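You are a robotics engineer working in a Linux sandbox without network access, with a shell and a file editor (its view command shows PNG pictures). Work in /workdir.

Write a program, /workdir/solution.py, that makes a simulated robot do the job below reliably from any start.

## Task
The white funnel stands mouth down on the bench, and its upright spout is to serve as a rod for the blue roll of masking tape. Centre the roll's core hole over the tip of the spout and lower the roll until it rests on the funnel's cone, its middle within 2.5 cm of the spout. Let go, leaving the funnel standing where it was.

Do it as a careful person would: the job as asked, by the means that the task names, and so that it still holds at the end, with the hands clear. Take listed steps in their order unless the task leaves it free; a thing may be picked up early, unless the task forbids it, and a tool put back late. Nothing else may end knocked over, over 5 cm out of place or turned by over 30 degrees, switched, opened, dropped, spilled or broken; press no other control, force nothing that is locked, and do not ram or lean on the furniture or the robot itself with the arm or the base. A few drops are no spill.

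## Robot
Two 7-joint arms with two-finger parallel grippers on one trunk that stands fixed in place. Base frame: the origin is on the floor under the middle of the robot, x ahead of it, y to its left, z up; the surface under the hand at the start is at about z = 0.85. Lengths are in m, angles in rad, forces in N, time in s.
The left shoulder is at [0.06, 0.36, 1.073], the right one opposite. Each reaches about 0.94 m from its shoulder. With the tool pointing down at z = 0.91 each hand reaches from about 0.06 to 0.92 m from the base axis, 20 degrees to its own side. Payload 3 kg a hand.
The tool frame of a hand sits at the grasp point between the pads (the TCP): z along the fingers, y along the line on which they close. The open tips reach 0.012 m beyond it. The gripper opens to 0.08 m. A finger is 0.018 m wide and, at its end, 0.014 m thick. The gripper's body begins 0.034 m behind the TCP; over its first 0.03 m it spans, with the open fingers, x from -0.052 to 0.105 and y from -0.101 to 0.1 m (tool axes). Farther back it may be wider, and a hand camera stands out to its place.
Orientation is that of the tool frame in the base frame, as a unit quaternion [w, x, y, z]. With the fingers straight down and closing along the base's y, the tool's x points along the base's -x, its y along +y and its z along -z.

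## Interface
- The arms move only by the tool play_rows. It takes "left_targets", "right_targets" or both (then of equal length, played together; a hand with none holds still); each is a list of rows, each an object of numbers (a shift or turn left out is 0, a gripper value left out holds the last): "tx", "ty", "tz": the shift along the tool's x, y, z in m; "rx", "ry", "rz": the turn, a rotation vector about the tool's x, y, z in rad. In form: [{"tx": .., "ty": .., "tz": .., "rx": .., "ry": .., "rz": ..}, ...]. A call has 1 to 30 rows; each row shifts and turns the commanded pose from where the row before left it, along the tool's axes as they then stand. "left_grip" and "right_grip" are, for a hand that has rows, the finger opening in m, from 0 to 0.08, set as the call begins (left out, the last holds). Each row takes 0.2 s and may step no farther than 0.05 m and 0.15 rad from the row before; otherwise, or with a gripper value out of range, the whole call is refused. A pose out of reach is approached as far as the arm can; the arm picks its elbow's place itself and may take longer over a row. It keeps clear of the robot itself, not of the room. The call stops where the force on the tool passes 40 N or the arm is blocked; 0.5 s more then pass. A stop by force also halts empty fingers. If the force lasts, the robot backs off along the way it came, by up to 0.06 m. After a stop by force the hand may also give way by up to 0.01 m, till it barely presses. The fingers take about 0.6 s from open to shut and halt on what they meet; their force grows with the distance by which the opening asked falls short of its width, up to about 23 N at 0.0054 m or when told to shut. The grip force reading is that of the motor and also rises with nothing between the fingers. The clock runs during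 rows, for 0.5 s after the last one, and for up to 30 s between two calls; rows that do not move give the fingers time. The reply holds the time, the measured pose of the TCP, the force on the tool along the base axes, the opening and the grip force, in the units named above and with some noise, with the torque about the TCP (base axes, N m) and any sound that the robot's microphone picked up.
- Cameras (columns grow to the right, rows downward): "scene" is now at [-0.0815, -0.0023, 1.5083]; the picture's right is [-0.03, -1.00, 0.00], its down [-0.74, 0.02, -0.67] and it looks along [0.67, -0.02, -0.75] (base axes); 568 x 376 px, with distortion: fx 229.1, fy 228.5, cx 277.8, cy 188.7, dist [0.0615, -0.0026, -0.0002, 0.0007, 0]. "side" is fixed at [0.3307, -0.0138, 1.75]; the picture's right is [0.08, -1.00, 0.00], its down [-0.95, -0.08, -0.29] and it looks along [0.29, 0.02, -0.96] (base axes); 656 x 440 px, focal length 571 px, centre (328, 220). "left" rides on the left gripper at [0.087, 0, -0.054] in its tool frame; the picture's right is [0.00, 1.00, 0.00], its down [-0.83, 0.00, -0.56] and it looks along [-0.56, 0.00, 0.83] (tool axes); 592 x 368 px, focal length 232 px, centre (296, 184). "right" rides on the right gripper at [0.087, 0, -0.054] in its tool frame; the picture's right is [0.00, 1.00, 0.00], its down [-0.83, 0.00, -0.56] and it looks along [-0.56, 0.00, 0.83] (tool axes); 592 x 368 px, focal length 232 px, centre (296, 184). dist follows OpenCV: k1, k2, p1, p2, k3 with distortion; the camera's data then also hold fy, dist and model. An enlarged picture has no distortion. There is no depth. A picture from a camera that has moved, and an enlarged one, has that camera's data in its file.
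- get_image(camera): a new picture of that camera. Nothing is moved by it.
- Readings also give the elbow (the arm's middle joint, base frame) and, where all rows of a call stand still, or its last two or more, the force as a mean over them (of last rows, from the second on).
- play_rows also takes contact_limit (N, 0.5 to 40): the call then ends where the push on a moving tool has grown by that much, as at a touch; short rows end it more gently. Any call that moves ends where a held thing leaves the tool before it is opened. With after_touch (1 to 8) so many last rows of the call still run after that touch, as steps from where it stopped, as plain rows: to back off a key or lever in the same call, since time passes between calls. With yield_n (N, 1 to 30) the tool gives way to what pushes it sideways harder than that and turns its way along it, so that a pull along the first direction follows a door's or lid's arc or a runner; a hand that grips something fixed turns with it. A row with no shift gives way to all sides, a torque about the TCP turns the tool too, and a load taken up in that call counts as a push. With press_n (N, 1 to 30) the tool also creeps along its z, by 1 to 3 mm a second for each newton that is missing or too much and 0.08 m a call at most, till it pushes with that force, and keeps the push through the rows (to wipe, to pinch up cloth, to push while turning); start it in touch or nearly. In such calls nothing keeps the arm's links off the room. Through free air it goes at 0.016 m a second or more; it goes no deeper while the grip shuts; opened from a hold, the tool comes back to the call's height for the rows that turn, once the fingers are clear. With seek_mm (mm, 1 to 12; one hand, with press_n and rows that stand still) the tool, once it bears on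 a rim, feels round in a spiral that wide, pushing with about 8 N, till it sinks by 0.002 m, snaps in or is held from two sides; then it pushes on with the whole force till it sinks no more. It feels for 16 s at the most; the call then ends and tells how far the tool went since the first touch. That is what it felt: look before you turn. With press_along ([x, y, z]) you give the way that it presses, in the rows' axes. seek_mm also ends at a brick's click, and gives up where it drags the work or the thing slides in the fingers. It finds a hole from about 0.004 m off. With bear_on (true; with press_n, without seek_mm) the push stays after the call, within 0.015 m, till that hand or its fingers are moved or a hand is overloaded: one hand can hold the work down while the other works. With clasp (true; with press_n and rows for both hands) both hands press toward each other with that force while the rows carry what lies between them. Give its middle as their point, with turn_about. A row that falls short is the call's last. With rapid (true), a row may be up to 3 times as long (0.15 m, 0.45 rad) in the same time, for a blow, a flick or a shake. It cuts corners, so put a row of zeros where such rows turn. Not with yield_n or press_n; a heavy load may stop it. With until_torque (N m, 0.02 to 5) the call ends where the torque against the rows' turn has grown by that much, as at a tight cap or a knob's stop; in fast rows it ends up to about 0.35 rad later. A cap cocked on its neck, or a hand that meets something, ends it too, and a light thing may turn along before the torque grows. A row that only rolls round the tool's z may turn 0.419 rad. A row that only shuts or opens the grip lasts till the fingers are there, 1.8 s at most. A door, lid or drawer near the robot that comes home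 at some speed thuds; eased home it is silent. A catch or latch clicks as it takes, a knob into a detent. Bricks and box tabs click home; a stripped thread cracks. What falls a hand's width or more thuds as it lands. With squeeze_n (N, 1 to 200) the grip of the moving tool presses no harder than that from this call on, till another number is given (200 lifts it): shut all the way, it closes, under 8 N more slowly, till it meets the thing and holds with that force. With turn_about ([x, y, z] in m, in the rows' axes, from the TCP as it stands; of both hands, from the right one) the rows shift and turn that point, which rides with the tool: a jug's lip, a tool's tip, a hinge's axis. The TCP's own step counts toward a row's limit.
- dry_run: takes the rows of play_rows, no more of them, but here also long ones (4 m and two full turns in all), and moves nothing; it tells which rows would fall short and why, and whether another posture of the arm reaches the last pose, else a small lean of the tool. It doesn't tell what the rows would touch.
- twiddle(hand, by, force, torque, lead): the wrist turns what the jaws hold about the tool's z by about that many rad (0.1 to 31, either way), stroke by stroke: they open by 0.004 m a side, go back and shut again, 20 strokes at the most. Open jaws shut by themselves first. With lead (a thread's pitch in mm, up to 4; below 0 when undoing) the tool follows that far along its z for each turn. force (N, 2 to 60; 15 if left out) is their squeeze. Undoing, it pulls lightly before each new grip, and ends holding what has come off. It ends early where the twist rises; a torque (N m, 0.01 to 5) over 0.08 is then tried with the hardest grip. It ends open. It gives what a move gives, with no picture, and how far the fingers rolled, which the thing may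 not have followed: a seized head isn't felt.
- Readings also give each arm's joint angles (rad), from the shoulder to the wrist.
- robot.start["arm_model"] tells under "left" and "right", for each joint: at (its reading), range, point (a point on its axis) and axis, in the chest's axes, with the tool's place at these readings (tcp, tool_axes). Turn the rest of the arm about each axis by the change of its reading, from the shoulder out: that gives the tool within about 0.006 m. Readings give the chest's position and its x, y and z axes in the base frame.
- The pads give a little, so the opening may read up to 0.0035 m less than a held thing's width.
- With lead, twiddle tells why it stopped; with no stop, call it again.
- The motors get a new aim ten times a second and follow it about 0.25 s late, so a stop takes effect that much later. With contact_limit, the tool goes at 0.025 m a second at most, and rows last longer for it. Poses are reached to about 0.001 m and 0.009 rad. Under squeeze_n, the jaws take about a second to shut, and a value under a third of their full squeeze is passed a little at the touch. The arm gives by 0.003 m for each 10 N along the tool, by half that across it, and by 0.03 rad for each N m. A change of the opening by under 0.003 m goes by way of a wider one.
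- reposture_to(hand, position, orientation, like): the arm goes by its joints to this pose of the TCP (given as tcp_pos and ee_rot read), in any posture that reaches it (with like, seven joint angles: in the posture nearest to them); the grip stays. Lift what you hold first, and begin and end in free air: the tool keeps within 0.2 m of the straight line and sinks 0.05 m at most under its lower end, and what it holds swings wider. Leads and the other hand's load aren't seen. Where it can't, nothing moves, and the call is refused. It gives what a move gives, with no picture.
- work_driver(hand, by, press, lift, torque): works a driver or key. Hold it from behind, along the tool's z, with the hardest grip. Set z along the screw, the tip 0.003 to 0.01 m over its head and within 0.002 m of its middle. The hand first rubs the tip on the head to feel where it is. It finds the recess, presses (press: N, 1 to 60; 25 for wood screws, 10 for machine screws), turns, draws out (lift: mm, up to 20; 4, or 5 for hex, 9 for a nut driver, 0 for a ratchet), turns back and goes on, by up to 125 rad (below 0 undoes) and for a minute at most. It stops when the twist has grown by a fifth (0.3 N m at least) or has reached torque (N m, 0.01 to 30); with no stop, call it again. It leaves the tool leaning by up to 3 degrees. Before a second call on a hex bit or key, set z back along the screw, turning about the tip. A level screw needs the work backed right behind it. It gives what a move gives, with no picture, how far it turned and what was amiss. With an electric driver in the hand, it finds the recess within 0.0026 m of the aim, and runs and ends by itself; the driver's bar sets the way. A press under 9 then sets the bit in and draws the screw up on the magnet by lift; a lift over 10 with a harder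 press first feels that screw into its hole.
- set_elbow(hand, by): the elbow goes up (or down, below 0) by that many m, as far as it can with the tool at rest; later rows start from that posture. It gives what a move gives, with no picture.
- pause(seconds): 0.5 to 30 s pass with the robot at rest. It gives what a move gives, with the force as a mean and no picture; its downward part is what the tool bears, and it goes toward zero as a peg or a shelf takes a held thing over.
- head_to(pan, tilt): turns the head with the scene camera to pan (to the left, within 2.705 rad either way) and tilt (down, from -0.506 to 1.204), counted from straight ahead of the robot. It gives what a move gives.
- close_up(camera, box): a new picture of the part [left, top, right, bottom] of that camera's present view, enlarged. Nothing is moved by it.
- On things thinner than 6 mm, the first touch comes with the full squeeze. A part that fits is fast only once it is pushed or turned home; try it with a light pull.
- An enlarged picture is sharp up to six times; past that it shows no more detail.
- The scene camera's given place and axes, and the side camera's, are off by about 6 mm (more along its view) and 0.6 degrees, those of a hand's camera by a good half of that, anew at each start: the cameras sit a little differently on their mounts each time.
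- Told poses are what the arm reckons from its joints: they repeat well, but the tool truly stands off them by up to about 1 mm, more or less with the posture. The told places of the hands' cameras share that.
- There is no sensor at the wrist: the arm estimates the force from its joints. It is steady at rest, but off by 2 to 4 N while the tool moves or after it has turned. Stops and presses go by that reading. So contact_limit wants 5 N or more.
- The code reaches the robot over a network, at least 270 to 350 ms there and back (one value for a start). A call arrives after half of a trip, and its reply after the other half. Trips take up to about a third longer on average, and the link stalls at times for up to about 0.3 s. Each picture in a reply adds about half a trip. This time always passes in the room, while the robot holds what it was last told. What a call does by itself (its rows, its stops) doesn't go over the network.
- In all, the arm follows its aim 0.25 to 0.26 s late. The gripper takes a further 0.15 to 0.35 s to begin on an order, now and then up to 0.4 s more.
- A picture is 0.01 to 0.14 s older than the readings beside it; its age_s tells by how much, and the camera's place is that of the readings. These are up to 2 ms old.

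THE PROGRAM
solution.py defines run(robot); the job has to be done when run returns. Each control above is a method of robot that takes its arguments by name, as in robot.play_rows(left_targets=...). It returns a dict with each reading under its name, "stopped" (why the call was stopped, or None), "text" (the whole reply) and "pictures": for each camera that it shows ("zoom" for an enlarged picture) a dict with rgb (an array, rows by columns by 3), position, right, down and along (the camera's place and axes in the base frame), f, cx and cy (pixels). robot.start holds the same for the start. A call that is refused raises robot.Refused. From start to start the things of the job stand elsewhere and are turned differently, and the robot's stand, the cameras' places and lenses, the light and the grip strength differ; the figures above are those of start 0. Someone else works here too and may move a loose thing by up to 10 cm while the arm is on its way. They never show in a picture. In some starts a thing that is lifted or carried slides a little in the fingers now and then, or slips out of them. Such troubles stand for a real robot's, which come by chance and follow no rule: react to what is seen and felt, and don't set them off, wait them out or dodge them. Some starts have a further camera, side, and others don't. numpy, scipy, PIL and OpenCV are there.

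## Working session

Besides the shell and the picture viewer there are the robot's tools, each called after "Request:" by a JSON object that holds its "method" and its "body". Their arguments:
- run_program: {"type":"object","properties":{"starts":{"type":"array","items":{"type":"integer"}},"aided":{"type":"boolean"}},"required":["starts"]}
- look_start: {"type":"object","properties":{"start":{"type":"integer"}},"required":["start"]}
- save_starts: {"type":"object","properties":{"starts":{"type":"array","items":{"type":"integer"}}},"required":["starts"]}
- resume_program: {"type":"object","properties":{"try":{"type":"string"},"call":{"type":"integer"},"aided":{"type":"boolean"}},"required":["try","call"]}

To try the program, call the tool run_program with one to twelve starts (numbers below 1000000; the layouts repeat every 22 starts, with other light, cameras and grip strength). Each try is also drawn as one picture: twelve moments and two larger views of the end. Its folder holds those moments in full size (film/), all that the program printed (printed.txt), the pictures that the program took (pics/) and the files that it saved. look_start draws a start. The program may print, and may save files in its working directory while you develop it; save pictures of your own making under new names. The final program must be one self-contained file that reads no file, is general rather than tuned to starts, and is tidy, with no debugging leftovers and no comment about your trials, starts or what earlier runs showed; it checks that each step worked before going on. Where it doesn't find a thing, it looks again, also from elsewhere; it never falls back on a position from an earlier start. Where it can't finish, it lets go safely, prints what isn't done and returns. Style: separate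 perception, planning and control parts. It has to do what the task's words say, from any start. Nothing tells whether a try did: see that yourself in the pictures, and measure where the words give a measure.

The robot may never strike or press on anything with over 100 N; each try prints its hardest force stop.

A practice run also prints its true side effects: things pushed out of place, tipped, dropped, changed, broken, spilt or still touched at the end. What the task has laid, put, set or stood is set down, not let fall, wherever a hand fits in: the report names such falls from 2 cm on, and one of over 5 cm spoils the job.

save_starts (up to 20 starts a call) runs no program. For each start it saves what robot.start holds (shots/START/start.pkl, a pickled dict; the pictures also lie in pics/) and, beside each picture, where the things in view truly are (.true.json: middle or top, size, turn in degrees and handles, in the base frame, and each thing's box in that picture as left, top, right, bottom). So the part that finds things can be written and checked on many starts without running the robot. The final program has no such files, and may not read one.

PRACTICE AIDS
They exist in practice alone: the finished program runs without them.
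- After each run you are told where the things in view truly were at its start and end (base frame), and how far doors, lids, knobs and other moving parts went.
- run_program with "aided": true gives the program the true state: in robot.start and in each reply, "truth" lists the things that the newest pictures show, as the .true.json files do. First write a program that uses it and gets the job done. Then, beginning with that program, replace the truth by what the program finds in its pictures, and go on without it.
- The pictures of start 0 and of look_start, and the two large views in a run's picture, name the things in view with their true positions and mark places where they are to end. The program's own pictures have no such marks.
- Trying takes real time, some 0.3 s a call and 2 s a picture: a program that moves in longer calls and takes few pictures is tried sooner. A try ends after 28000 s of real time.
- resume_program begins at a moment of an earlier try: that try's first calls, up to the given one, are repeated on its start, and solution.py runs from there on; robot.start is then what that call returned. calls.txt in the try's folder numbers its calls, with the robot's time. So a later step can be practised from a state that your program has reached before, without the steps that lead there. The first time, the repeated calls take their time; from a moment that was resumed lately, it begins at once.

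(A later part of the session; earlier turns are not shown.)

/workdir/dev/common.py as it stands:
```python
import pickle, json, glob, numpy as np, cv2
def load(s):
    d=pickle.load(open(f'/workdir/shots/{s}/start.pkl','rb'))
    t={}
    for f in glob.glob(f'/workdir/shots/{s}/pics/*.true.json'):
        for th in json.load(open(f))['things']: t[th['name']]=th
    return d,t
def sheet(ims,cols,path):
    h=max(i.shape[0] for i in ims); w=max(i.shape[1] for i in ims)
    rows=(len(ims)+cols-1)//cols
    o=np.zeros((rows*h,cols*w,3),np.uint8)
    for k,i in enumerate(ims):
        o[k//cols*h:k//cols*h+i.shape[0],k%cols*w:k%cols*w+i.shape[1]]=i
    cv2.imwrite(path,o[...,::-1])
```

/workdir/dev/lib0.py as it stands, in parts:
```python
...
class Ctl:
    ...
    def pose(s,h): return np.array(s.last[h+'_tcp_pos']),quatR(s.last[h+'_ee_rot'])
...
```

View /workdir/dev/e1.png

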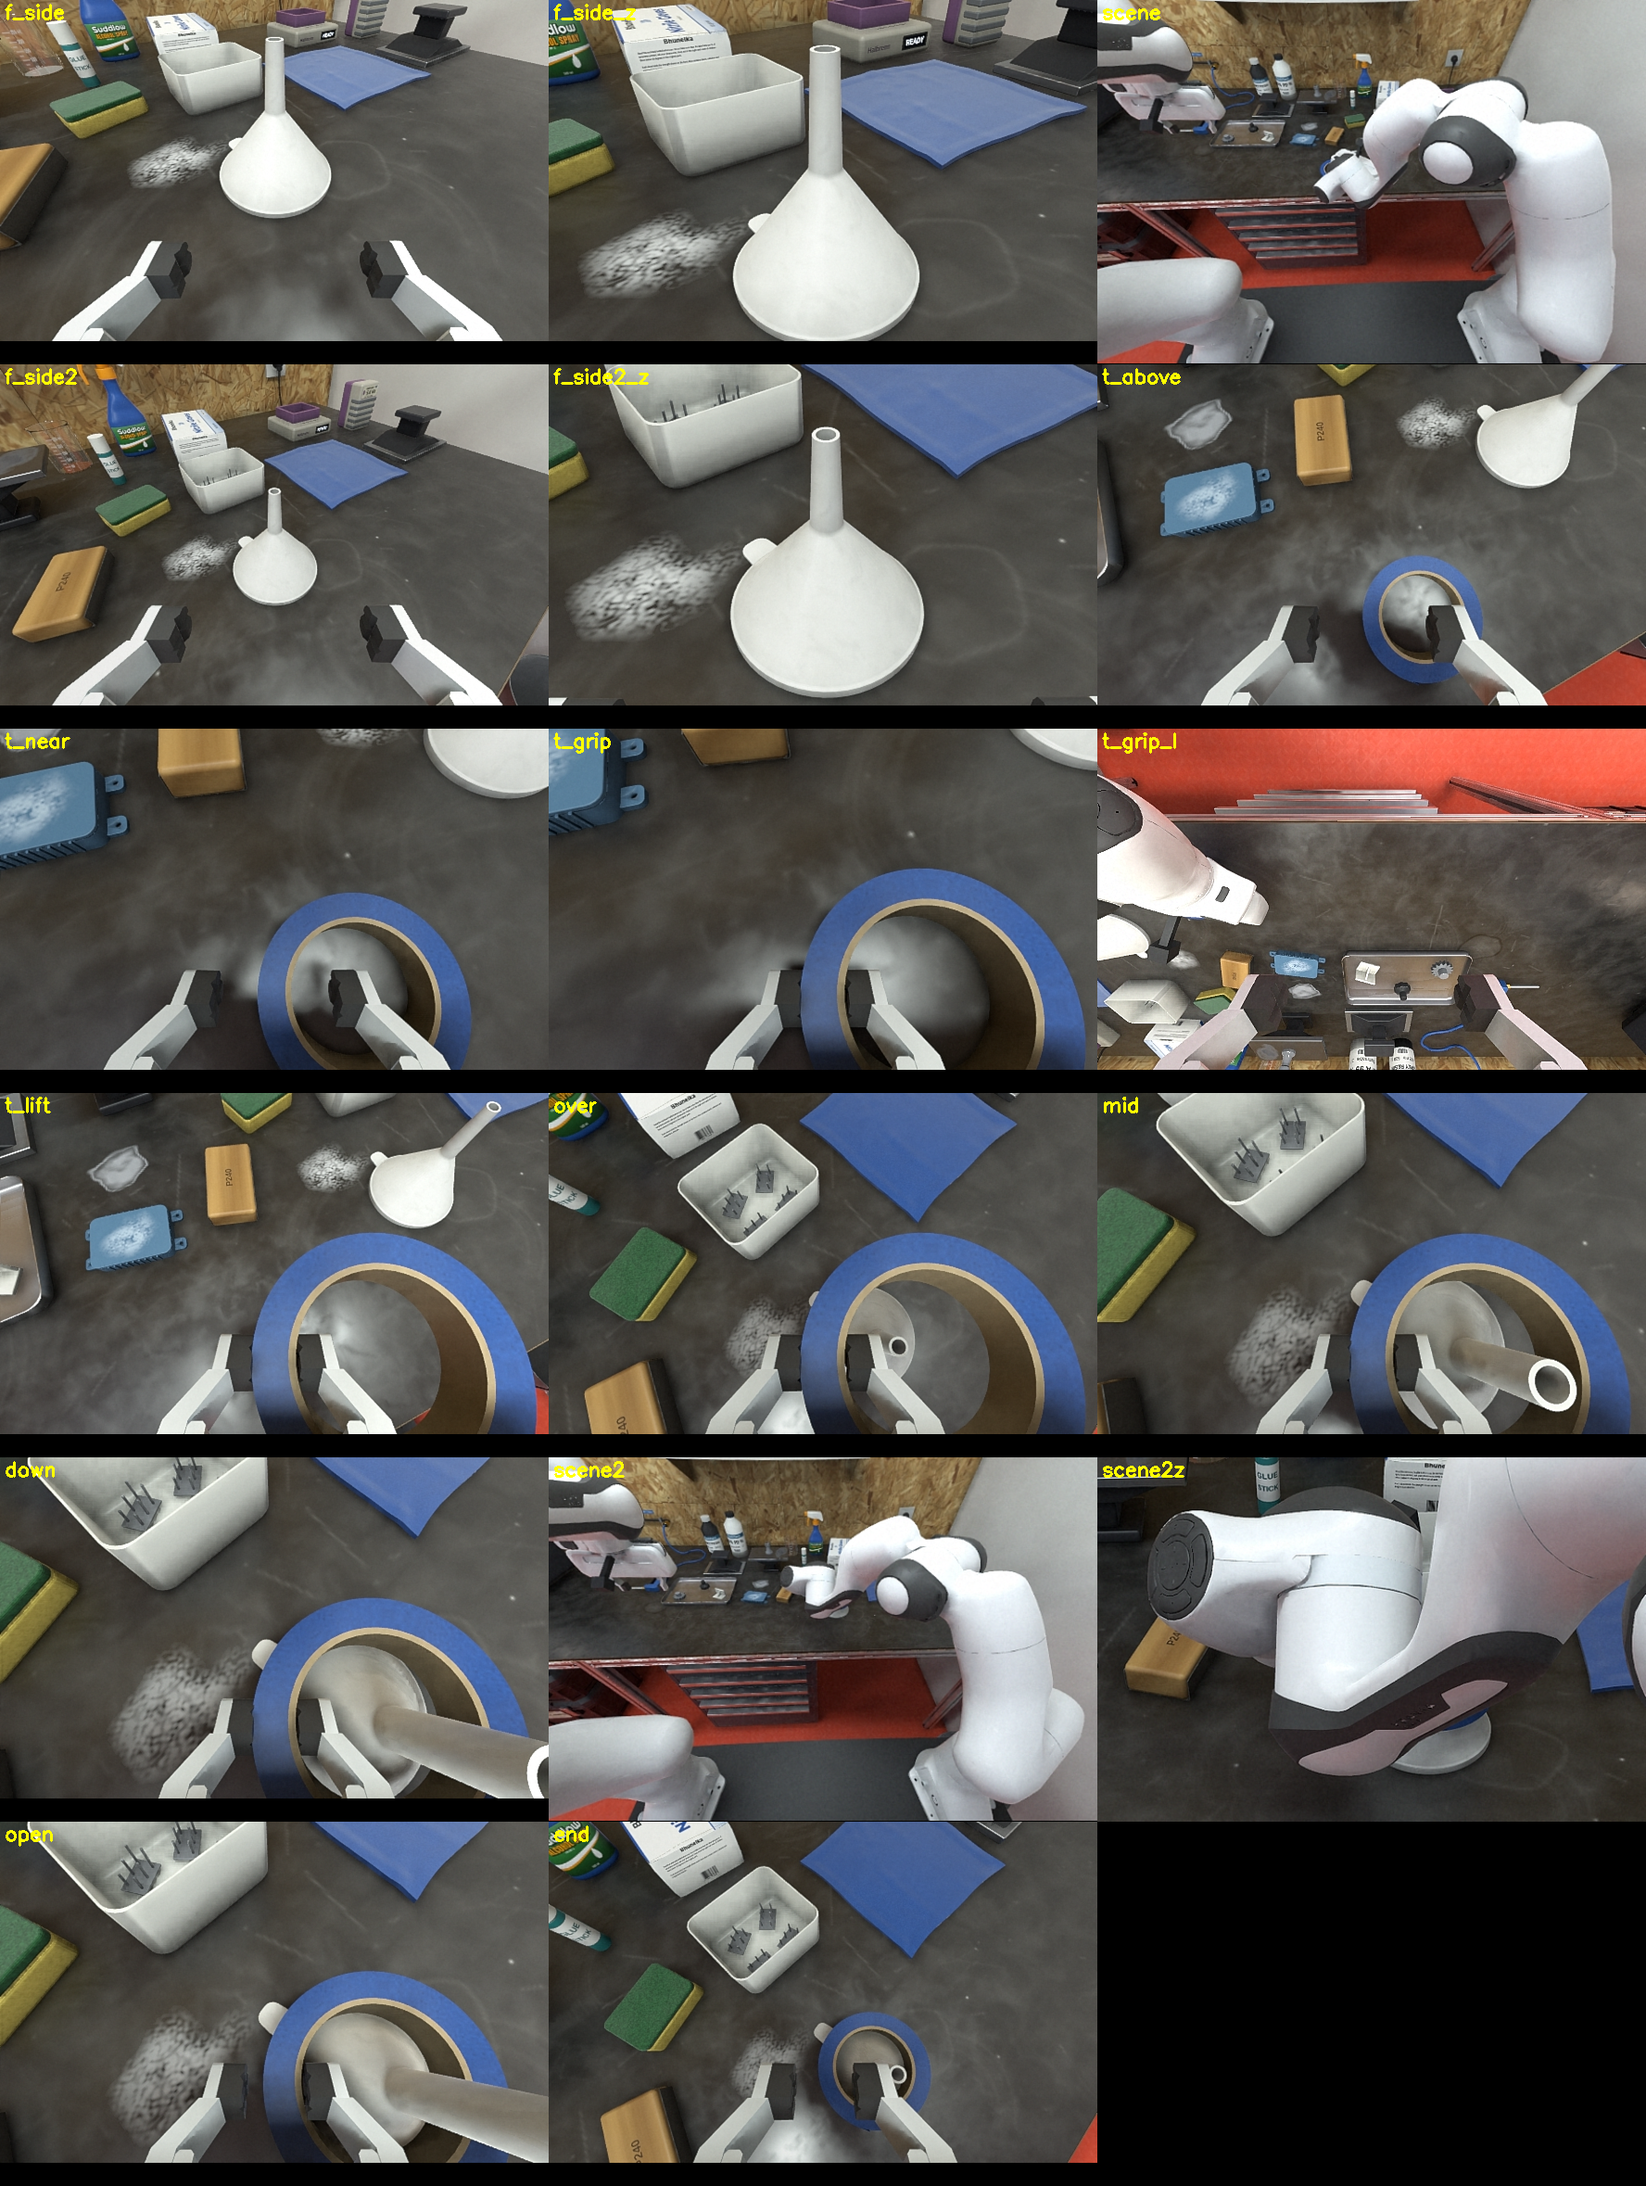

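```bash
cd /workdir/dev; cat > meas.py <<'E'
from common import *
from scipy.ndimage import map_coordinates
np.set_printoptions(precision=4,suppress=True,linewidth=160)
L=pickle.load(open('../runs/003_start0/log.pkl','rb'))
def proj(c,P):
    d=np.array(P)-c['position']; z=d@c['along']; return np.stack([c['cx']+c['f']*(d@c['right'])/z,c['cy']+c['f']*(d@c['down'])/z],-1)
F=np.array([0.687,-0.1024])
a=np.linspace(0,2*np.pi,180)
for k in ['f_side_z','f_side2_z']:
    c=L[k]['pictures']['zoom']; g=c['rgb'].min(2).astype(float)
    lat=np.array([*c['right'][:2],0]); out=[]
    for z in np.arange(0,0.131,0.005):
        best=0
        for r in np.arange(0.003,0.07,0.0002):
            u=proj(c,np.c_[F[0]+r*np.cos(a),F[1]+r*np.sin(a),0.85+z+0*a]+lat*0.0011)
            v=map_coordinates(g,[u[:,1],u[:,0]],order=1,mode='nearest')
            if (v<105).mean()>0.04: break
            best=r
        out.append((round(z,3),round(best,4)))
    print(k,[(float(a),float(b)) for a,b in out])
for k in ['t_above','t_near','t_grip']:
    c=L[k]['pictures']['right']; im=c['rgb'].astype(float); T=[x for x in L[k]['truth'] if x['name']=='masking tape'][0]['centre']
    b=(im[...,2]-im[...,0])/(im[...,2]+im[...,0]+10)
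    rs=np.arange(0.03,0.07,0.0001); I=[];O=[];C=[]
    for t in a:
        P=np.c_[T[0]+rs*np.cos(t),T[1]+rs*np.sin(t),0.8745+0*rs]; u=proj(c,P)
        if u[:,1].max()>367 or u[:,0].max()>591: continue
        v=map_coordinates(b,[u[:,1],u[:,0]],order=1)>0.15
        if v.sum()>100:
            i=np.where(v)[0]; I.append(P[i[0],:2]); O.append(P[i[-1],:2])
            r=map_coordinates(im[...,0],[u[:,1],u[:,0]],order=1); d=np.gradient(r)[:i[0]-10]
            if len(d)>5: C.append(P[np.argmax(d),:2])
    from scipy.optimize import least_squares
    for n,Q in (('core',C),('in',I),('out',O)):
        Q=np.array(Q); s=least_squares(lambda p:np.linalg.norm(Q-p[:2],axis=1)-p[2],[*T[:2],np.median(np.linalg.norm(Q-T[:2],axis=1))],loss='cauchy',f_scale=0.0003); print(k,n,s.x,T)
for s in range(40):
    d,t=load(s); p=d['pictures']
    if s<22: print(s,t.get('sanding block',{}).get('centre'),p['side']['position'] if 'side' in p else None,[(p[k]['rgb'].shape[:2],p[k]['f'],'dist' in p[k]) for k in ('scene','left')],p['left']['position']-d['left_tcp_pos'],p['left']['along'])
E
python3 meas.py
```

```text
f_side_z [(0.0, 0.0586), (0.005, 0.059), (0.01, 0.0558), (0.015, 0.0518), (0.02, 0.0482), (0.025, 0.0444), (0.03, 0.0406), (0.035, 0.0368), (0.04, 0.033), (0.045, 0.0294), (0.05, 0.0256), (0.055, 0.0218), (0.06, 0.0182), (0.065, 0.0144), (0.07, 0.0106), (0.075, 0.0082), (0.08, 0.008), (0.085, 0.0078), (0.09, 0.0074), (0.095, 0.0072), (0.1, 0.007), (0.105, 0.0078), (0.11, 0.0078), (0.115, 0.0062), (0.12, 0.0058), (0.125, 0.0058), (0.13, 0.0)]
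f_side2_z [(0.0, 0.0582), (0.005, 0.058), (0.01, 0.0552), (0.015, 0.0514), (0.02, 0.0476), (0.025, 0.0434), (0.03, 0.0396), (0.035, 0.0358), (0.04, 0.0318), (0.045, 0.0282), (0.05, 0.0244), (0.055, 0.0208), (0.06, 0.0172), (0.065, 0.0136), (0.07, 0.0102), (0.075, 0.0086), (0.08, 0.0082), (0.085, 0.008), (0.09, 0.0078), (0.095, 0.0074), (0.1, 0.0072), (0.105, 0.007), (0.11, 0.0066), (0.115, 0.0064), (0.12, 0.006), (0.125, 0.004), (0.13, 0.0)]
t_above core [0.5638 0.1127 0.0387] [0.567, 0.114, 0.862]
t_above in [0.5638 0.1126 0.0425] [0.567, 0.114, 0.862]
t_above out [0.5636 0.1129 0.0577] [0.567, 0.114, 0.862]
t_near core [0.5627 0.1129 0.0393] [0.567, 0.114, 0.862]
t_near in [0.5628 0.1129 0.0428] [0.567, 0.114, 0.862]
t_near out [0.5628 0.1127 0.0581] [0.567, 0.114, 0.862]
t_grip core [0.565  0.1113 0.0399] [0.57, 0.112, 0.863]
t_grip in [0.565  0.1112 0.0434] [0.57, 0.112, 0.863]
t_grip out [0.565 0.111 0.059] [0.57, 0.112, 0.863]
0 [0.795, 0.125, 0.865] [ 0.3307 -0.0138  1.75  ] [((376, 568), 229.1, True), ((368, 592), 232.3, False)] [-0.0866 -0.0009  0.0532] [ 0.5631 -0.0016 -0.8264]
1 [0.895, 0.075, 0.865] [ 0.9333 -0.1584  1.7917] [((376, 568), 243.3, True), ((368, 592), 232.3, False)] [-0.0858 -0.0004  0.0532] [ 0.5629  0.001  -0.8265]
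2 [0.845, 0.075, 0.865] [0.6237 0.1137 1.7909] [((376, 568), 206.8, True), ((368, 592), 232.3, False)] [-0.0868 -0.0004  0.0537] [ 0.5611 -0.0003 -0.8277]
3 [0.845, 0.025, 0.865] [ 0.616  -0.1406  1.7799] [((376, 568), 214.7, True), ((368, 592), 232.3, False)] [-0.0861  0.0006  0.0535] [ 0.5632 -0.0018 -0.8263]
4 None [ 0.8466 -0.1281  1.7539] [((376, 568), 270.9, True), ((368, 592), 232.3, False)] [-0.086  -0.0007  0.0533] [ 0.562   0.0003 -0.8272]
5 None [ 0.7383 -0.2143  1.707 ] [((376, 568), 243.4, True), ((368, 592), 232.3, False)] [-0.087   0.0003  0.0533] [ 0.5618 -0.0004 -0.8273]
6 [0.795, 0.125, 0.865] [0.6146 0.2294 1.8482] [((376, 568), 280.2, True), ((368, 592), 232.3, False)] [-0.0876  0.0003  0.0532] [ 0.5634 -0.0005 -0.8262]
7 None [ 0.7374 -0.1171  1.7213] [((376, 568), 289.4, True), ((368, 592), 232.3, False)] [-0.0869  0.0008  0.0539] [ 0.562  -0.0006 -0.8271]
8 [0.795, 0.075, 0.865] [ 0.4358 -0.0817  1.7813] [((376, 568), 274.2, True), ((368, 592), 232.3, False)] [-0.0864  0.0011  0.0536] [ 0.5637 -0.0008 -0.826 ]
9 None [ 0.6576 -0.1794  1.8235] [((376, 568), 237.7, True), ((368, 592), 232.3, False)] [-0.0862  0.0003  0.0532] [ 0.5612  0.0004 -0.8277]
10 [0.795, 0.075, 0.865] [ 0.799  -0.1974  1.8825] [((376, 568), 203.9, True), ((368, 592), 232.3, False)] [-0.0873  0.0005  0.0534] [ 0.5624 -0.0013 -0.8269]
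11 [0.795, 0.075, 0.865] [ 0.2563 -0.3616  1.8959] [((376, 568), 221.7, True), ((368, 592), 232.3, False)] [-0.0865 -0.0009  0.0535] [ 0.5617  0.0002 -0.8273]
12 [0.795, 0.025, 0.865] [ 0.7302 -0.023   1.7577] [((376, 568), 265.0, True), ((368, 592), 232.3, False)] [-0.0859 -0.0004  0.0531] [ 0.5628 -0.001  -0.8266]
13 None [0.8157 0.0235 1.8213] [((376, 568), 243.9, True), ((368, 592), 232.3, False)] [-0.0851  0.0002  0.0527] [ 0.563  -0.0003 -0.8265]
14 [0.845, 0.025, 0.865] [ 0.7208 -0.0008  1.8501] [((376, 568), 230.9, True), ((368, 592), 232.3, False)] [-0.087   0.0001  0.0535] [ 0.5603 -0.001  -0.8283]
15 None [ 0.8561 -0.0017  1.7509] [((376, 568), 242.0, True), ((368, 592), 232.3, False)] [-0.0876  0.      0.0532] [ 0.5625  0.0012 -0.8267]
16 [0.895, 0.025, 0.865] [ 0.7632 -0.2023  1.7906] [((376, 568), 215.8, True), ((368, 592), 232.3, False)] [-0.0868  0.0003  0.0535] [ 0.5644 -0.0006 -0.8255]
17 None [0.5595 0.0575 1.8699] [((376, 568), 283.3, True), ((368, 592), 232.3, False)] [-0.0859 -0.0006  0.0534] [ 0.5625 -0.0018 -0.8267]
18 None [ 0.7977 -0.2016  1.7498] [((376, 568), 206.8, True), ((368, 592), 232.3, False)] [-0.0875  0.0006  0.053 ] [ 0.5636 -0.0008 -0.8261]
19 None [0.6917 0.018  1.7516] [((376, 568), 215.5, True), ((368, 592), 232.3, False)] [-0.0866  0.0009  0.0539] [ 0.5595 -0.0034 -0.8288]
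20 [0.845, 0.075, 0.865] [ 0.8347 -0.2714  1.7192] [((376, 568), 209.9, True), ((368, 592), 232.3, False)] [-0.0867  0.0006  0.0536] [ 0.5619  0.0011 -0.8272]
21 None [0.6064 0.1936 1.8409] [((376, 568), 269.0, True), ((368, 592), 232.3, False)] [-0.0875 -0.0008  0.0535] [ 0.5614 -0.0011 -0.8275]
```

```bash
cd /workdir/dev; cat > p1_head.py <<'E'
"""Thread the blue roll of masking tape onto the spout of the upturned white funnel.

The roll is wider than the gripper opens, so one hand pinches its wall. The hand
leans along the wall, which lets the spout rise past the gripper's body as the
roll comes down. Both things are found by fitting their outlines to pictures.
"""
from dataclasses import dataclass

import cv2
import numpy as np
from scipy.ndimage import map_coordinates
from scipy.spatial.transform import Rotation

HANDS = ("left", "right")
UP = np.array([0.0, 0.0, 1.0])
BENCH_Z = 0.85
SEARCH_AREA = ((0.30, 1.15), (-0.95, 0.95))

ROLL_RADIUS = 0.056
ROLL_BLUE_RADIUS = 0.0412       # where the blue tape meets the cardboard core
ROLL_HOLE_RADIUS = 0.038
ROLL_HEIGHT = 0.025

# The funnel's profile, as (radius, height over the bench).
RIM = (0.0575, 0.006)
NECK = (0.0085, 0.072)
TIP = (0.0058, 0.125)
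TIP_BORE = 0.0043
CONE_SLOPE = (RIM[0] - NECK[0]) / (NECK[1] - RIM[1])


# ---------------------------------------------------------------- geometry

def norm(v):
    return float(np.linalg.norm(v))


def unit(v):
    return v / np.maximum(np.linalg.norm(v, axis=-1, keepdims=True), 1e-12)


def level(angle):
    """Horizontal unit vectors at these angles from the base's x."""
    return np.stack([np.cos(angle), np.sin(angle), np.zeros_like(angle)], axis=-1)


def bearing(v):
    return np.arctan2(v[..., 1], v[..., 0])


def at_height(point, z):
    return np.array([point[0], point[1], z])


def gap(a, b):
    """Distance between two points as seen from above."""
    return norm((a - b)[:2])


def rotation(rotvec):
    return cv2.Rodrigues(np.asarray(rotvec, float))[0]


def turn_onto(a, b):
    """The smallest rotation that takes unit vector a to unit vector b."""
    axis = np.cross(a, b)
    return rotation(unit(axis) * np.arctan2(norm(axis), a @ b))


@dataclass
class Pose:
    """A tool pose; the columns of rot are the tool's axes."""
    pos: np.ndarray
    rot: np.ndarray

    def shifted(self, by):
        return Pose(self.pos + by, self.rot)

    def at_height(self, z):
        return Pose(at_height(self.pos, z), self.rot)


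@dataclass
class Roll:
    """The roll's middle and the direction of its axis."""
    centre: np.ndarray
    axis: np.ndarray

    @property
    def tilt(self):
        return float(np.arccos(min(1.0, abs(self.axis[2]))))

    def relative_to(self, pose):
        return Roll(pose.rot.T @ (self.centre - pose.pos), pose.rot.T @ self.axis)

    def carried_by(self, pose):
        return Roll(pose.pos + pose.rot @ self.centre, pose.rot @ self.axis)


E
cat > p2_perc.py <<'E'
# -------------------------------------------------------------- perception

class Picture:
    """A picture with its camera model and the colour maps that the finders use."""

    def __init__(self, data):
        self.position = np.array(data["position"], float)
        self.axes = np.array([data["right"], data["down"], data["along"]], float)
        self.focal = np.array([data["f"], data.get("fy", data["f"])])
        self.middle = np.array([data["cx"], data["cy"]])
        self.dist = np.array(data.get("dist", np.zeros(5)), float)
        rgb = cv2.GaussianBlur(np.asarray(data["rgb"], np.float32), (0, 0), 0.7)
        red, blue = rgb[..., 0], rgb[..., 2]
        self.blue_excess = blue - red
        self.blueness = (blue - red) / (blue + red + 12)
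        self.whiteness = rgb.min(axis=2)
        self.saturation = 1 - (self.whiteness + 6) / (rgb.max(axis=2) + 6)

    def project(self, points):
        local = (points - self.position) @ self.axes.T
        xy = local[..., :2] / np.maximum(local[..., 2:], 1e-4)
        r2 = np.minimum((xy ** 2).sum(axis=-1, keepdims=True), 4.0)
        return self.middle + self.focal * xy * (1 + self.dist[0] * r2 + self.dist[1] * r2 ** 2)

    def rays(self, pixels):
        xy = ((pixels - self.middle) / self.focal).reshape(-1, 1, 2)
        xy = cv2.undistortPoints(xy, np.eye(3), self.dist).reshape(-1, 2)
        return unit(np.c_[xy, np.ones(len(xy))] @ self.axes)

    def shows(self, pixels):
        rows, columns = self.whiteness.shape
        return ((pixels >= 2) & (pixels <= [columns - 3, rows - 3])).all(axis=-1)


def sample(image, pixels):
    return map_coordinates(image, [pixels[..., 1], pixels[..., 0]], order=1, mode="nearest")


def find_edges(image, pixels, normals, reach):
    """Along each normal, the offset and size of the steepest fall in the image."""
    steps = np.arange(-np.ceil(reach) - 1, np.ceil(reach) + 1.1, 0.5)
    profile = sample(image, pixels[:, None] + steps[:, None] * normals[:, None])
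    fall, steps = profile[:, :-2] - profile[:, 2:], steps[1:-1]
    weighted = fall * (1 - 0.4 * np.abs(steps) / steps[-1])
    best = weighted[:, 1:-1].argmax(axis=1) + 1
    before, peak, after = (fall[np.arange(len(best)), best + k] for k in (-1, 0, 1))
    between = 0.25 * (after - before) / np.maximum(2 * peak - before - after, 1e-6)
    is_peak = (peak >= before) & (peak >= after)
    return steps[best] + np.clip(between, -0.25, 0.25), peak * is_peak


def fit_outline(picture, image, outline, guess, reach):
    """Fit outline(values) -> (points, outward directions, in use) to edges of the image.

    Returns the values and, for each point, whether it is in view and lies on an edge.
    """
    values = np.array(guess, float)
    for window in np.maximum(reach * np.array([1, 0.7, 0.4, 0.2, 0]), 2.5):
        points, outward, used = outline(values)
        pixels = picture.project(points)
        normals = unit(picture.project(points + 1e-4 * outward) - pixels)
        in_view = used & picture.shows(pixels)
        offsets, sizes = find_edges(image, pixels, normals, window)
        found = in_view & (sizes > 3.0)
        if found.sum() < 10:
            return values, in_view, np.zeros_like(found)
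        moved = [picture.project(outline(values + 1e-5 * step)[0]) - pixels
                 for step in np.eye(len(values))]
        slopes = np.stack([(m * normals).sum(axis=1) for m in moved], axis=1) / 1e-5
        found &= np.abs(slopes).max(axis=1) < 3e4
        change = np.zeros(len(values))
        for scale in np.geomspace(window, 0.2 * window, 6):
            weights = found / (1 + ((offsets - slopes @ change) / scale) ** 2) ** 2
            weighted = slopes.T * weights
            change = np.linalg.solve(weighted @ slopes + 10 * np.eye(len(values)),
                                     weighted @ offsets)
        values += change
    return values, in_view, found & (np.abs(offsets - slopes @ change) < 1.0)


def across(tangents, points, outward, eye):
    """Directions that cross an outline squarely, as seen from the eye."""
    normals = unit(np.cross(tangents, points - eye))
    return normals * np.sign((normals * outward).sum(axis=-1, keepdims=True))


def pixels_for(picture, point, length):
    return length * picture.focal[0] / max((point - picture.position) @ picture.axes[2], 0.03)


def plane_grid(area, z, step):
    x, y = np.meshgrid(np.arange(*area[0], step), np.arange(*area[1], step))
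    return np.c_[x.ravel(), y.ravel(), np.full(x.size, z)]


def best_places(places, scores, least, count=4):
    """The highest-scoring places that lie well apart."""
    chosen = []
    while len(chosen) < count and len(scores) and scores.max() > least:
        chosen.append(places[scores.argmax()])
        apart = np.linalg.norm(places - chosen[-1], axis=1) > 0.04
        places, scores = places[apart], scores[apart]
    return chosen


ROUND = level(np.linspace(0, 2 * np.pi, 72, endpoint=False))


def roll_outline(roll, eye):
    """The border of the blue: the core's edge on the near face, then the silhouette."""
    axis = roll.axis * np.sign(roll.axis @ (eye - roll.centre))
    radial = ROUND @ turn_onto(UP, axis).T
    half = axis * ROLL_HEIGHT / 2
    wall = roll.centre + ROLL_RADIUS * radial
    facing = ((eye - wall) * radial).sum(axis=1, keepdims=True) > 0
    points = np.r_[roll.centre + half + ROLL_BLUE_RADIUS * radial,
                   wall + np.where(facing, -half, half)]
    outward = np.r_[-radial, radial]
    outward = across(np.cross(axis, outward), points, outward, eye)
    return points, outward, np.ones(len(points), bool)


def fit_roll(picture, guess, slack=0.008, freedom=5):
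    """Refine a roll in x and y, then z, then tilt, as far as freedom (2, 3 or 5) allows.

    Returns it with its support: the share of its outline that the picture bears out.
    """
    frame = turn_onto(UP, guess.axis)

    def shaped(values):
        v = np.r_[values, np.zeros(5 - freedom)]
        return Roll(guess.centre + v[:3], frame @ unit(np.array([v[3], v[4], 1.0])))

    values, in_view, on_edge = fit_outline(
        picture, picture.blue_excess, lambda v: roll_outline(shaped(v), picture.position),
        np.zeros(freedom), pixels_for(picture, guess.centre, slack))
    core, outer = (hit.sum() / max(seen.sum(), 0.6 * len(ROUND))
                   for hit, seen in zip(np.split(on_edge, 2), np.split(in_view, 2)))
    return shaped(values), 0.65 * core + 0.35 * outer


def flat_roll_guesses(picture):
    """Places on the bench where a blue ring surrounds something that isn't blue."""
    tops = plane_grid(SEARCH_AREA, BENCH_Z + ROLL_HEIGHT, 0.005)

    def blue_share(radius, every):
        pixels = picture.project(tops[:, None] + radius * ROUND[::every])
        return ((sample(picture.blueness, pixels) > 0.2) & picture.shows(pixels)).mean(axis=1)

    band = (ROLL_RADIUS + ROLL_BLUE_RADIUS) / 2
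    tops = tops[blue_share(band, 18) >= 0.5]
    scores = blue_share(band, 3) - blue_share(0.85 * ROLL_HOLE_RADIUS, 3)
    return [Roll(top - UP * ROLL_HEIGHT / 2, UP) for top in best_places(tops, scores, 0.5)]


def find_rolls(picture):
    """Every (roll, support) that the picture shows."""
    fits = [fit_roll(picture, guess, freedom=2) for guess in flat_roll_guesses(picture)]
    return fits


def funnel_outline(feet, eye):
    """Silhouettes of funnels that stand at feet (n by 3): rim, cone and spout."""
    feet = feet[:, None]
    to_eye = eye - feet
    away, above = np.linalg.norm(to_eye[..., :2], axis=-1), to_eye[..., 2]
    graze = np.arccos(np.clip((RIM[0] - CONE_SLOPE * (above - RIM[1])) / (away + 1e-6), -1, 1))
    part = np.tile(np.linspace(0.1, 0.9, 6), 2)
    side = np.repeat([1.0, -1.0], 6)

    def flank(angle, low, high):
        radial = level(bearing(to_eye) + angle * side)
        start, end = (feet + r * radial + z * UP for r, z in (low, high))
        return start + part[:, None] * (end - start), end - start, radial

    around = graze * np.linspace(-0.97, 0.97, 36)
    radial = level(bearing(to_eye) + around)
    far_side = (away * np.cos(around) < RIM[0])[..., None]
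    rim = feet + RIM[0] * radial + far_side * RIM[1] * UP, np.cross(UP, radial), radial
    pieces = rim, flank(graze, RIM, NECK), flank(np.pi / 2, NECK, TIP)
    points, tangents, outward = (np.concatenate(p, axis=1) for p in zip(*pieces))
    spout_z = NECK[1] + part * (TIP[1] - NECK[1])
    used = np.concatenate([np.ones(around.shape, bool), (graze < 2.7) & (part > 0),
                           away * spout_z > 1.1 * RIM[0] * (above - spout_z)], axis=1)
    return points, across(tangents, points, outward, eye), used


def fit_funnel(picture, guess, slack=0.008):
    """Refine the middle of the funnel's mouth; returns it with its support."""
    def outline(xy):
        return [p[0] for p in funnel_outline(at_height(xy, BENCH_Z)[None], picture.position)]

    xy, in_view, on_edge = fit_outline(picture, picture.whiteness, outline, guess[:2],
                                       pixels_for(picture, guess, slack))
    return at_height(xy, BENCH_Z), on_edge.sum() / max(in_view.sum(), 30)


def funnel_contrast(picture, feet):
    """How far a funnel at each of these places would be white against a darker ground."""
    points, outward, used = funnel_outline(feet, picture.position)
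    inner, outer = (picture.project(points + by * outward) for by in (-0.005, 0.008))
    light, dark = sample(picture.whiteness, inner), sample(picture.whiteness, outer)
    contrast = np.clip((light - dark) / (0.3 * light + 1), 0, 1)
    contrast *= (sample(picture.saturation, inner) < 0.3) & picture.shows(outer)
    return (contrast * used).sum(axis=1) / used.sum(axis=1)


def find_funnels(picture):
    """Every (foot, support) of a funnel that the picture shows."""
    feet = plane_grid(SEARCH_AREA, BENCH_Z, 0.007)
    pixels = picture.project(feet[:, None] + 0.7 * RIM[0] * ROUND[::12] + RIM[1] * UP)
    pale = ((sample(picture.whiteness, pixels) > np.percentile(picture.whiteness, 55))
            & (sample(picture.saturation, pixels) < 0.3) & picture.shows(pixels))
    feet = feet[pale.mean(axis=1) > 0.6]
    guesses = best_places(feet, funnel_contrast(picture, feet), 0.5)
    return [fit_funnel(picture, guess) for guess in guesses]


E
cat p1_head.py p2_perc.py > perc.py
cat > t_perc.py <<'E'
from common import *
import perc as S, time, sys
np.set_printoptions(precision=3,suppress=True,linewidth=160)
res={}
for s in range(int(sys.argv[1]),int(sys.argv[2])):
    d,t=load(s); T=np.array(t['masking tape']['centre']); f=t['funnel']; y=np.radians(f['yaw']); F=np.array(f['centre'])-0.01*S.level(y)
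    t0=time.time()
    for c,p in d['pictures'].items():
        P=S.Picture(p)
        for r,sup in S.find_rolls(P):
            e=S.gap(r.centre,T); r5,s5=S.fit_roll(P,r); res.setdefault(('roll',c,e<0.05),[]).append((sup,e*1000,s5,np.degrees(r5.tilt),(r5.centre[2]-0.8625)*1000,s))
        for r,sup in S.find_funnels(P):
            e=S.gap(r,F); res.setdefault(('funnel',c,e<0.04),[]).append((sup,e*1000,S.funnel_contrast(P,r[None])[0],sup*S.funnel_contrast(P,r[None])[0],s))
print(time.time()-t0)
for k in sorted(res):
    v=np.array(res[k]); print(k,len(v),'min',v.min(0)[:-1],'med',np.median(v,0)[:-1],'max',v.max(0)[:-1],'worst',v[np.argsort(v[:,0]*(1 if k[2] else -1))[:3]][:,[0,-1]].ravel())
E
python3 t_perc.py 0 40
```

```text
1.7944128513336182
('funnel', 'left', False) 125 min [  0.117 178.877   0.343   0.061] med [  0.25  594.146   0.546   0.135] max [   0.429 1029.06     0.71     0.243] worst [ 0.429 26.     0.417  8.     0.4   11.   ]
('funnel', 'left', True) 27 min [0.467 0.393 0.517 0.325] med [0.667 4.731 0.953 0.618] max [ 0.867 19.175  0.993  0.838] worst [ 0.467 23.     0.492  3.     0.567  8.   ]
('funnel', 'right', False) 114 min [  0.117 157.386   0.358   0.05 ] med [  0.267 449.122   0.555   0.143] max [  0.386 859.421   0.708   0.24 ] worst [ 0.386 24.     0.373 16.     0.367 18.   ]
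('funnel', 'right', True) 40 min [0.467 0.749 0.548 0.292] med [0.736 4.34  0.945 0.685] max [0.889 9.868 0.998 0.813] worst [ 0.467  9.     0.483 36.     0.5   25.   ]
('funnel', 'scene', False) 119 min [  0.183 182.401   0.442   0.082] med [  0.333 587.28    0.562   0.2  ] max [  0.5   928.39    0.705   0.343] worst [0.5   6.    0.467 6.    0.467 9.   ]
('funnel', 'scene', True) 41 min [0.633 1.9   0.813 0.515] med [ 0.8   11.303  0.967  0.773] max [ 0.917 33.306  1.     0.917] worst [ 0.633 23.     0.65  20.     0.667  1.   ]
('funnel', 'side', False) 85 min [  0.    170.367   0.294   0.   ] med [  0.25  394.612   0.541   0.128] max [  0.472 875.374   0.689   0.325] worst [ 0.472  6.     0.472 28.     0.417 39.   ]
('funnel', 'side', True) 34 min [0.306 1.345 0.46  0.226] med [0.833 4.946 0.942 0.785] max [ 0.917 17.131  0.967  0.866] worst [ 0.306 33.     0.667 11.     0.75  37.   ]
('roll', 'left', True) 40 min [ 0.468  0.427  0.732  0.367 -9.214] med [0.665 3.53  0.851 0.892 0.947] max [0.877 8.433 0.939 5.902 7.219] worst [ 0.468 36.     0.472  3.     0.506  5.   ]
('roll', 'right', True) 29 min [ 0.371  0.518  0.518  0.185 -9.082] med [ 0.673  7.757  0.781  0.788 -1.75 ] max [ 0.829 14.737  0.885  1.526  9.565] worst [ 0.371  2.     0.39  31.     0.41  36.   ]
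('roll', 'scene', False) 2 min [  0.156 578.985   0.199  14.886  15.622] med [  0.164 634.202   0.221  18.04   52.123] max [  0.172 689.418   0.242  21.193  88.624] worst [ 0.172  7.     0.156 14.   ]
('roll', 'scene', True) 40 min [  0.554   1.87    0.619   0.148 -16.943] med [ 0.73   8.942  0.758  1.912 -1.755] max [ 0.818 33.141  0.847  5.058 15.601] worst [ 0.554 39.     0.606 32.     0.618 17.   ]
('roll', 'side', True) 40 min [  0.42    0.471   0.485   0.479 -12.573] med [ 0.691  5.455  0.718  3.646 -0.146] max [ 0.867 12.951  0.846 11.568 12.83 ] worst [ 0.42  33.     0.487 32.     0.526 11.   ]
```

```bash
cd /workdir/dev; cat >> common.py <<'E'
def overlay(p,P,pts,size=280,txt='',good=None):
    u=P.project(pts); c=(u.min(0)+u.max(0))/2; h=(u.max(0)-u.min(0)).max()*0.62; k=size/2/h
    M=np.array([[k,0,size/2-k*c[0]],[0,k,size/2-k*c[1]]])
    im=cv2.warpAffine(p['rgb'],M,(size,size),flags=cv2.INTER_CUBIC)
    for i,q in enumerate((u-c)*k+size/2): cv2.circle(im,(int(round(q[0])),int(round(q[1]))),1,(0,255,0) if good is None or good[i] else (255,0,0),-1)
    cv2.putText(im,txt,(3,14),0,0.45,(255,255,0),1); return im
E
python3 -c "
from common import *
import perc as S
ims=[]
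for s,c in [(9,'right'),(36,'right'),(25,'right'),(23,'left'),(3,'left'),(1,'scene')]:
    d,t=load(s); p=d['pictures'][c]; P=S.Picture(p); f,sup=max(S.find_funnels(P),key=lambda x:x[1]); pts,o,u=S.funnel_outline(f[None],P.position); ims.append(overlay(p,P,pts[0][u[0]],txt=f'{s} {c} {sup:.2f}'))
for s,c in [(36,'left'),(3,'left'),(2,'right'),(39,'scene'),(32,'side'),(5,'left')]:
    d,t=load(s); p=d['pictures'][c]; P=S.Picture(p); f,sup=max(S.find_rolls(P),key=lambda x:x[1]); f,sup=S.fit_roll(P,f); pts,o,u=S.roll_outline(f,P.position); ims.append(overlay(p,P,pts,txt=f'{s} {c} {sup:.2f}'))
sheet(ims,6,'o.png')
np.set_printoptions(precision=4,suppress=True,linewidth=160)
L=pickle.load(open('../runs/003_start0/log.pkl','rb'))
for k in ['t_above','t_near','t_grip','t_lift','over','mid','down','open','end']:
    P=S.Picture(L[k]['pictures']['right']); T=np.array([x for x in L[k]['truth'] if x['name']=='masking tape'][0]['centre'])
    r,sup=S.fit_roll(P,S.Roll(T,S.UP))
    def ol(v):
        S.ROLL_BLUE_RADIUS=0.0412+v[5]; o=S.roll_outline(S.Roll(r.centre+v[:3],S.unit(r.axis+[v[3],v[4],0])),P.position); S.ROLL_BLUE_RADIUS=0.0412; return o
    v,a,b=S.fit_outline(P,P.blue_excess,ol,np.zeros(6),3)
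    print(k,r.centre-T,r.axis,round(sup,2),v[5],b.sum()/a.sum())
for k in ['f_side','f_side_z','f_side2','f_side2_z','t_lift','t_above']:
    P=S.Picture(list(L[k]['pictures'].values())[0]); f,sup=S.fit_funnel(P,np.array([0.687,-0.1024,0.85]))
    def ol(v):
        o=S.RIM,S.NECK; S.RIM=(0.0575,v[3]); S.NECK=(v[4],v[5]); r=[x[0] for x in S.funnel_outline(v[None,:3],P.position)]; S.RIM,S.NECK=o; return r
    v,a,b=S.fit_outline(P,P.whiteness,ol,np.r_[f,0.006,0.0085,0.072],4); print(k,f,sup,v,b.sum()/a.sum())
"
```

```text
t_above [-0.0025 -0.0005  0.0048] [-0.0054 -0.0017  1.    ] 0.65 -0.00010046967194777603 0.6736111111111112
t_near [-0.0032 -0.0001  0.0038] [-0.004   0.0086  1.    ] 0.74 -0.00014042352458606277 0.9272727272727272
t_grip [-0.0035  0.0008  0.0031] [-0.0022  0.0117  0.9999] 0.68 -0.00016208818228118216 0.8877551020408163
t_lift [-0.0031  0.0004  0.0038] [0.0015 0.0134 0.9999] 0.73 -0.00012638598654433024 0.8877551020408163
over [-0.0034  0.0011  0.0036] [0.0107 0.0058 0.9999] 0.78 -0.00011994693962118441 0.8367346938775511
mid [-0.0031  0.0012  0.0035] [ 0.0152 -0.0071  0.9999] 0.68 -0.00013536626386364872 0.8877551020408163
down [-0.0029  0.0005  0.0032] [ 0.0104 -0.0073  0.9999] 0.62 -0.0001249591344443465 0.7448979591836735
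open [-0.0027  0.0011  0.0034] [0.0296 0.0219 0.9993] 0.63 -0.00015363149489986547 0.8076923076923077
end [-0.0023  0.0002  0.0039] [0.0263 0.0176 0.9995] 0.71 -6.162982049889463e-05 0.7152777777777778
f_side [ 0.6888 -0.1042  0.85  ] 0.5666666666666667 [ 0.6831 -0.1006  0.8598 -0.0005  0.0087  0.0653] 0.8166666666666667
f_side_z [ 0.6882 -0.1043  0.85  ] 0.46296296296296297 [ 0.683  -0.1009  0.8594 -0.0003  0.008   0.0659] 0.75
f_side2 [ 0.6871 -0.1033  0.85  ] 0.75 [ 0.6829 -0.1007  0.8603  0.0002  0.0084  0.0657] 0.7833333333333333
f_side2_z [ 0.6849 -0.1022  0.85  ] 0.5333333333333333 [ 0.6836 -0.1019  0.852   0.0069  0.0091  0.071 ] 0.6666666666666666
t_lift [ 0.6883 -0.1108  0.85  ] 0.5833333333333334 [ 0.6848 -0.0997  0.865  -0.001   0.0082  0.065 ] 0.7833333333333333
t_above [ 0.6887 -0.1122  0.85  ] 0.509090909090909 [ 0.6849 -0.1004  0.8643 -0.0007  0.0084  0.065 ] 0.8148148148148148
```

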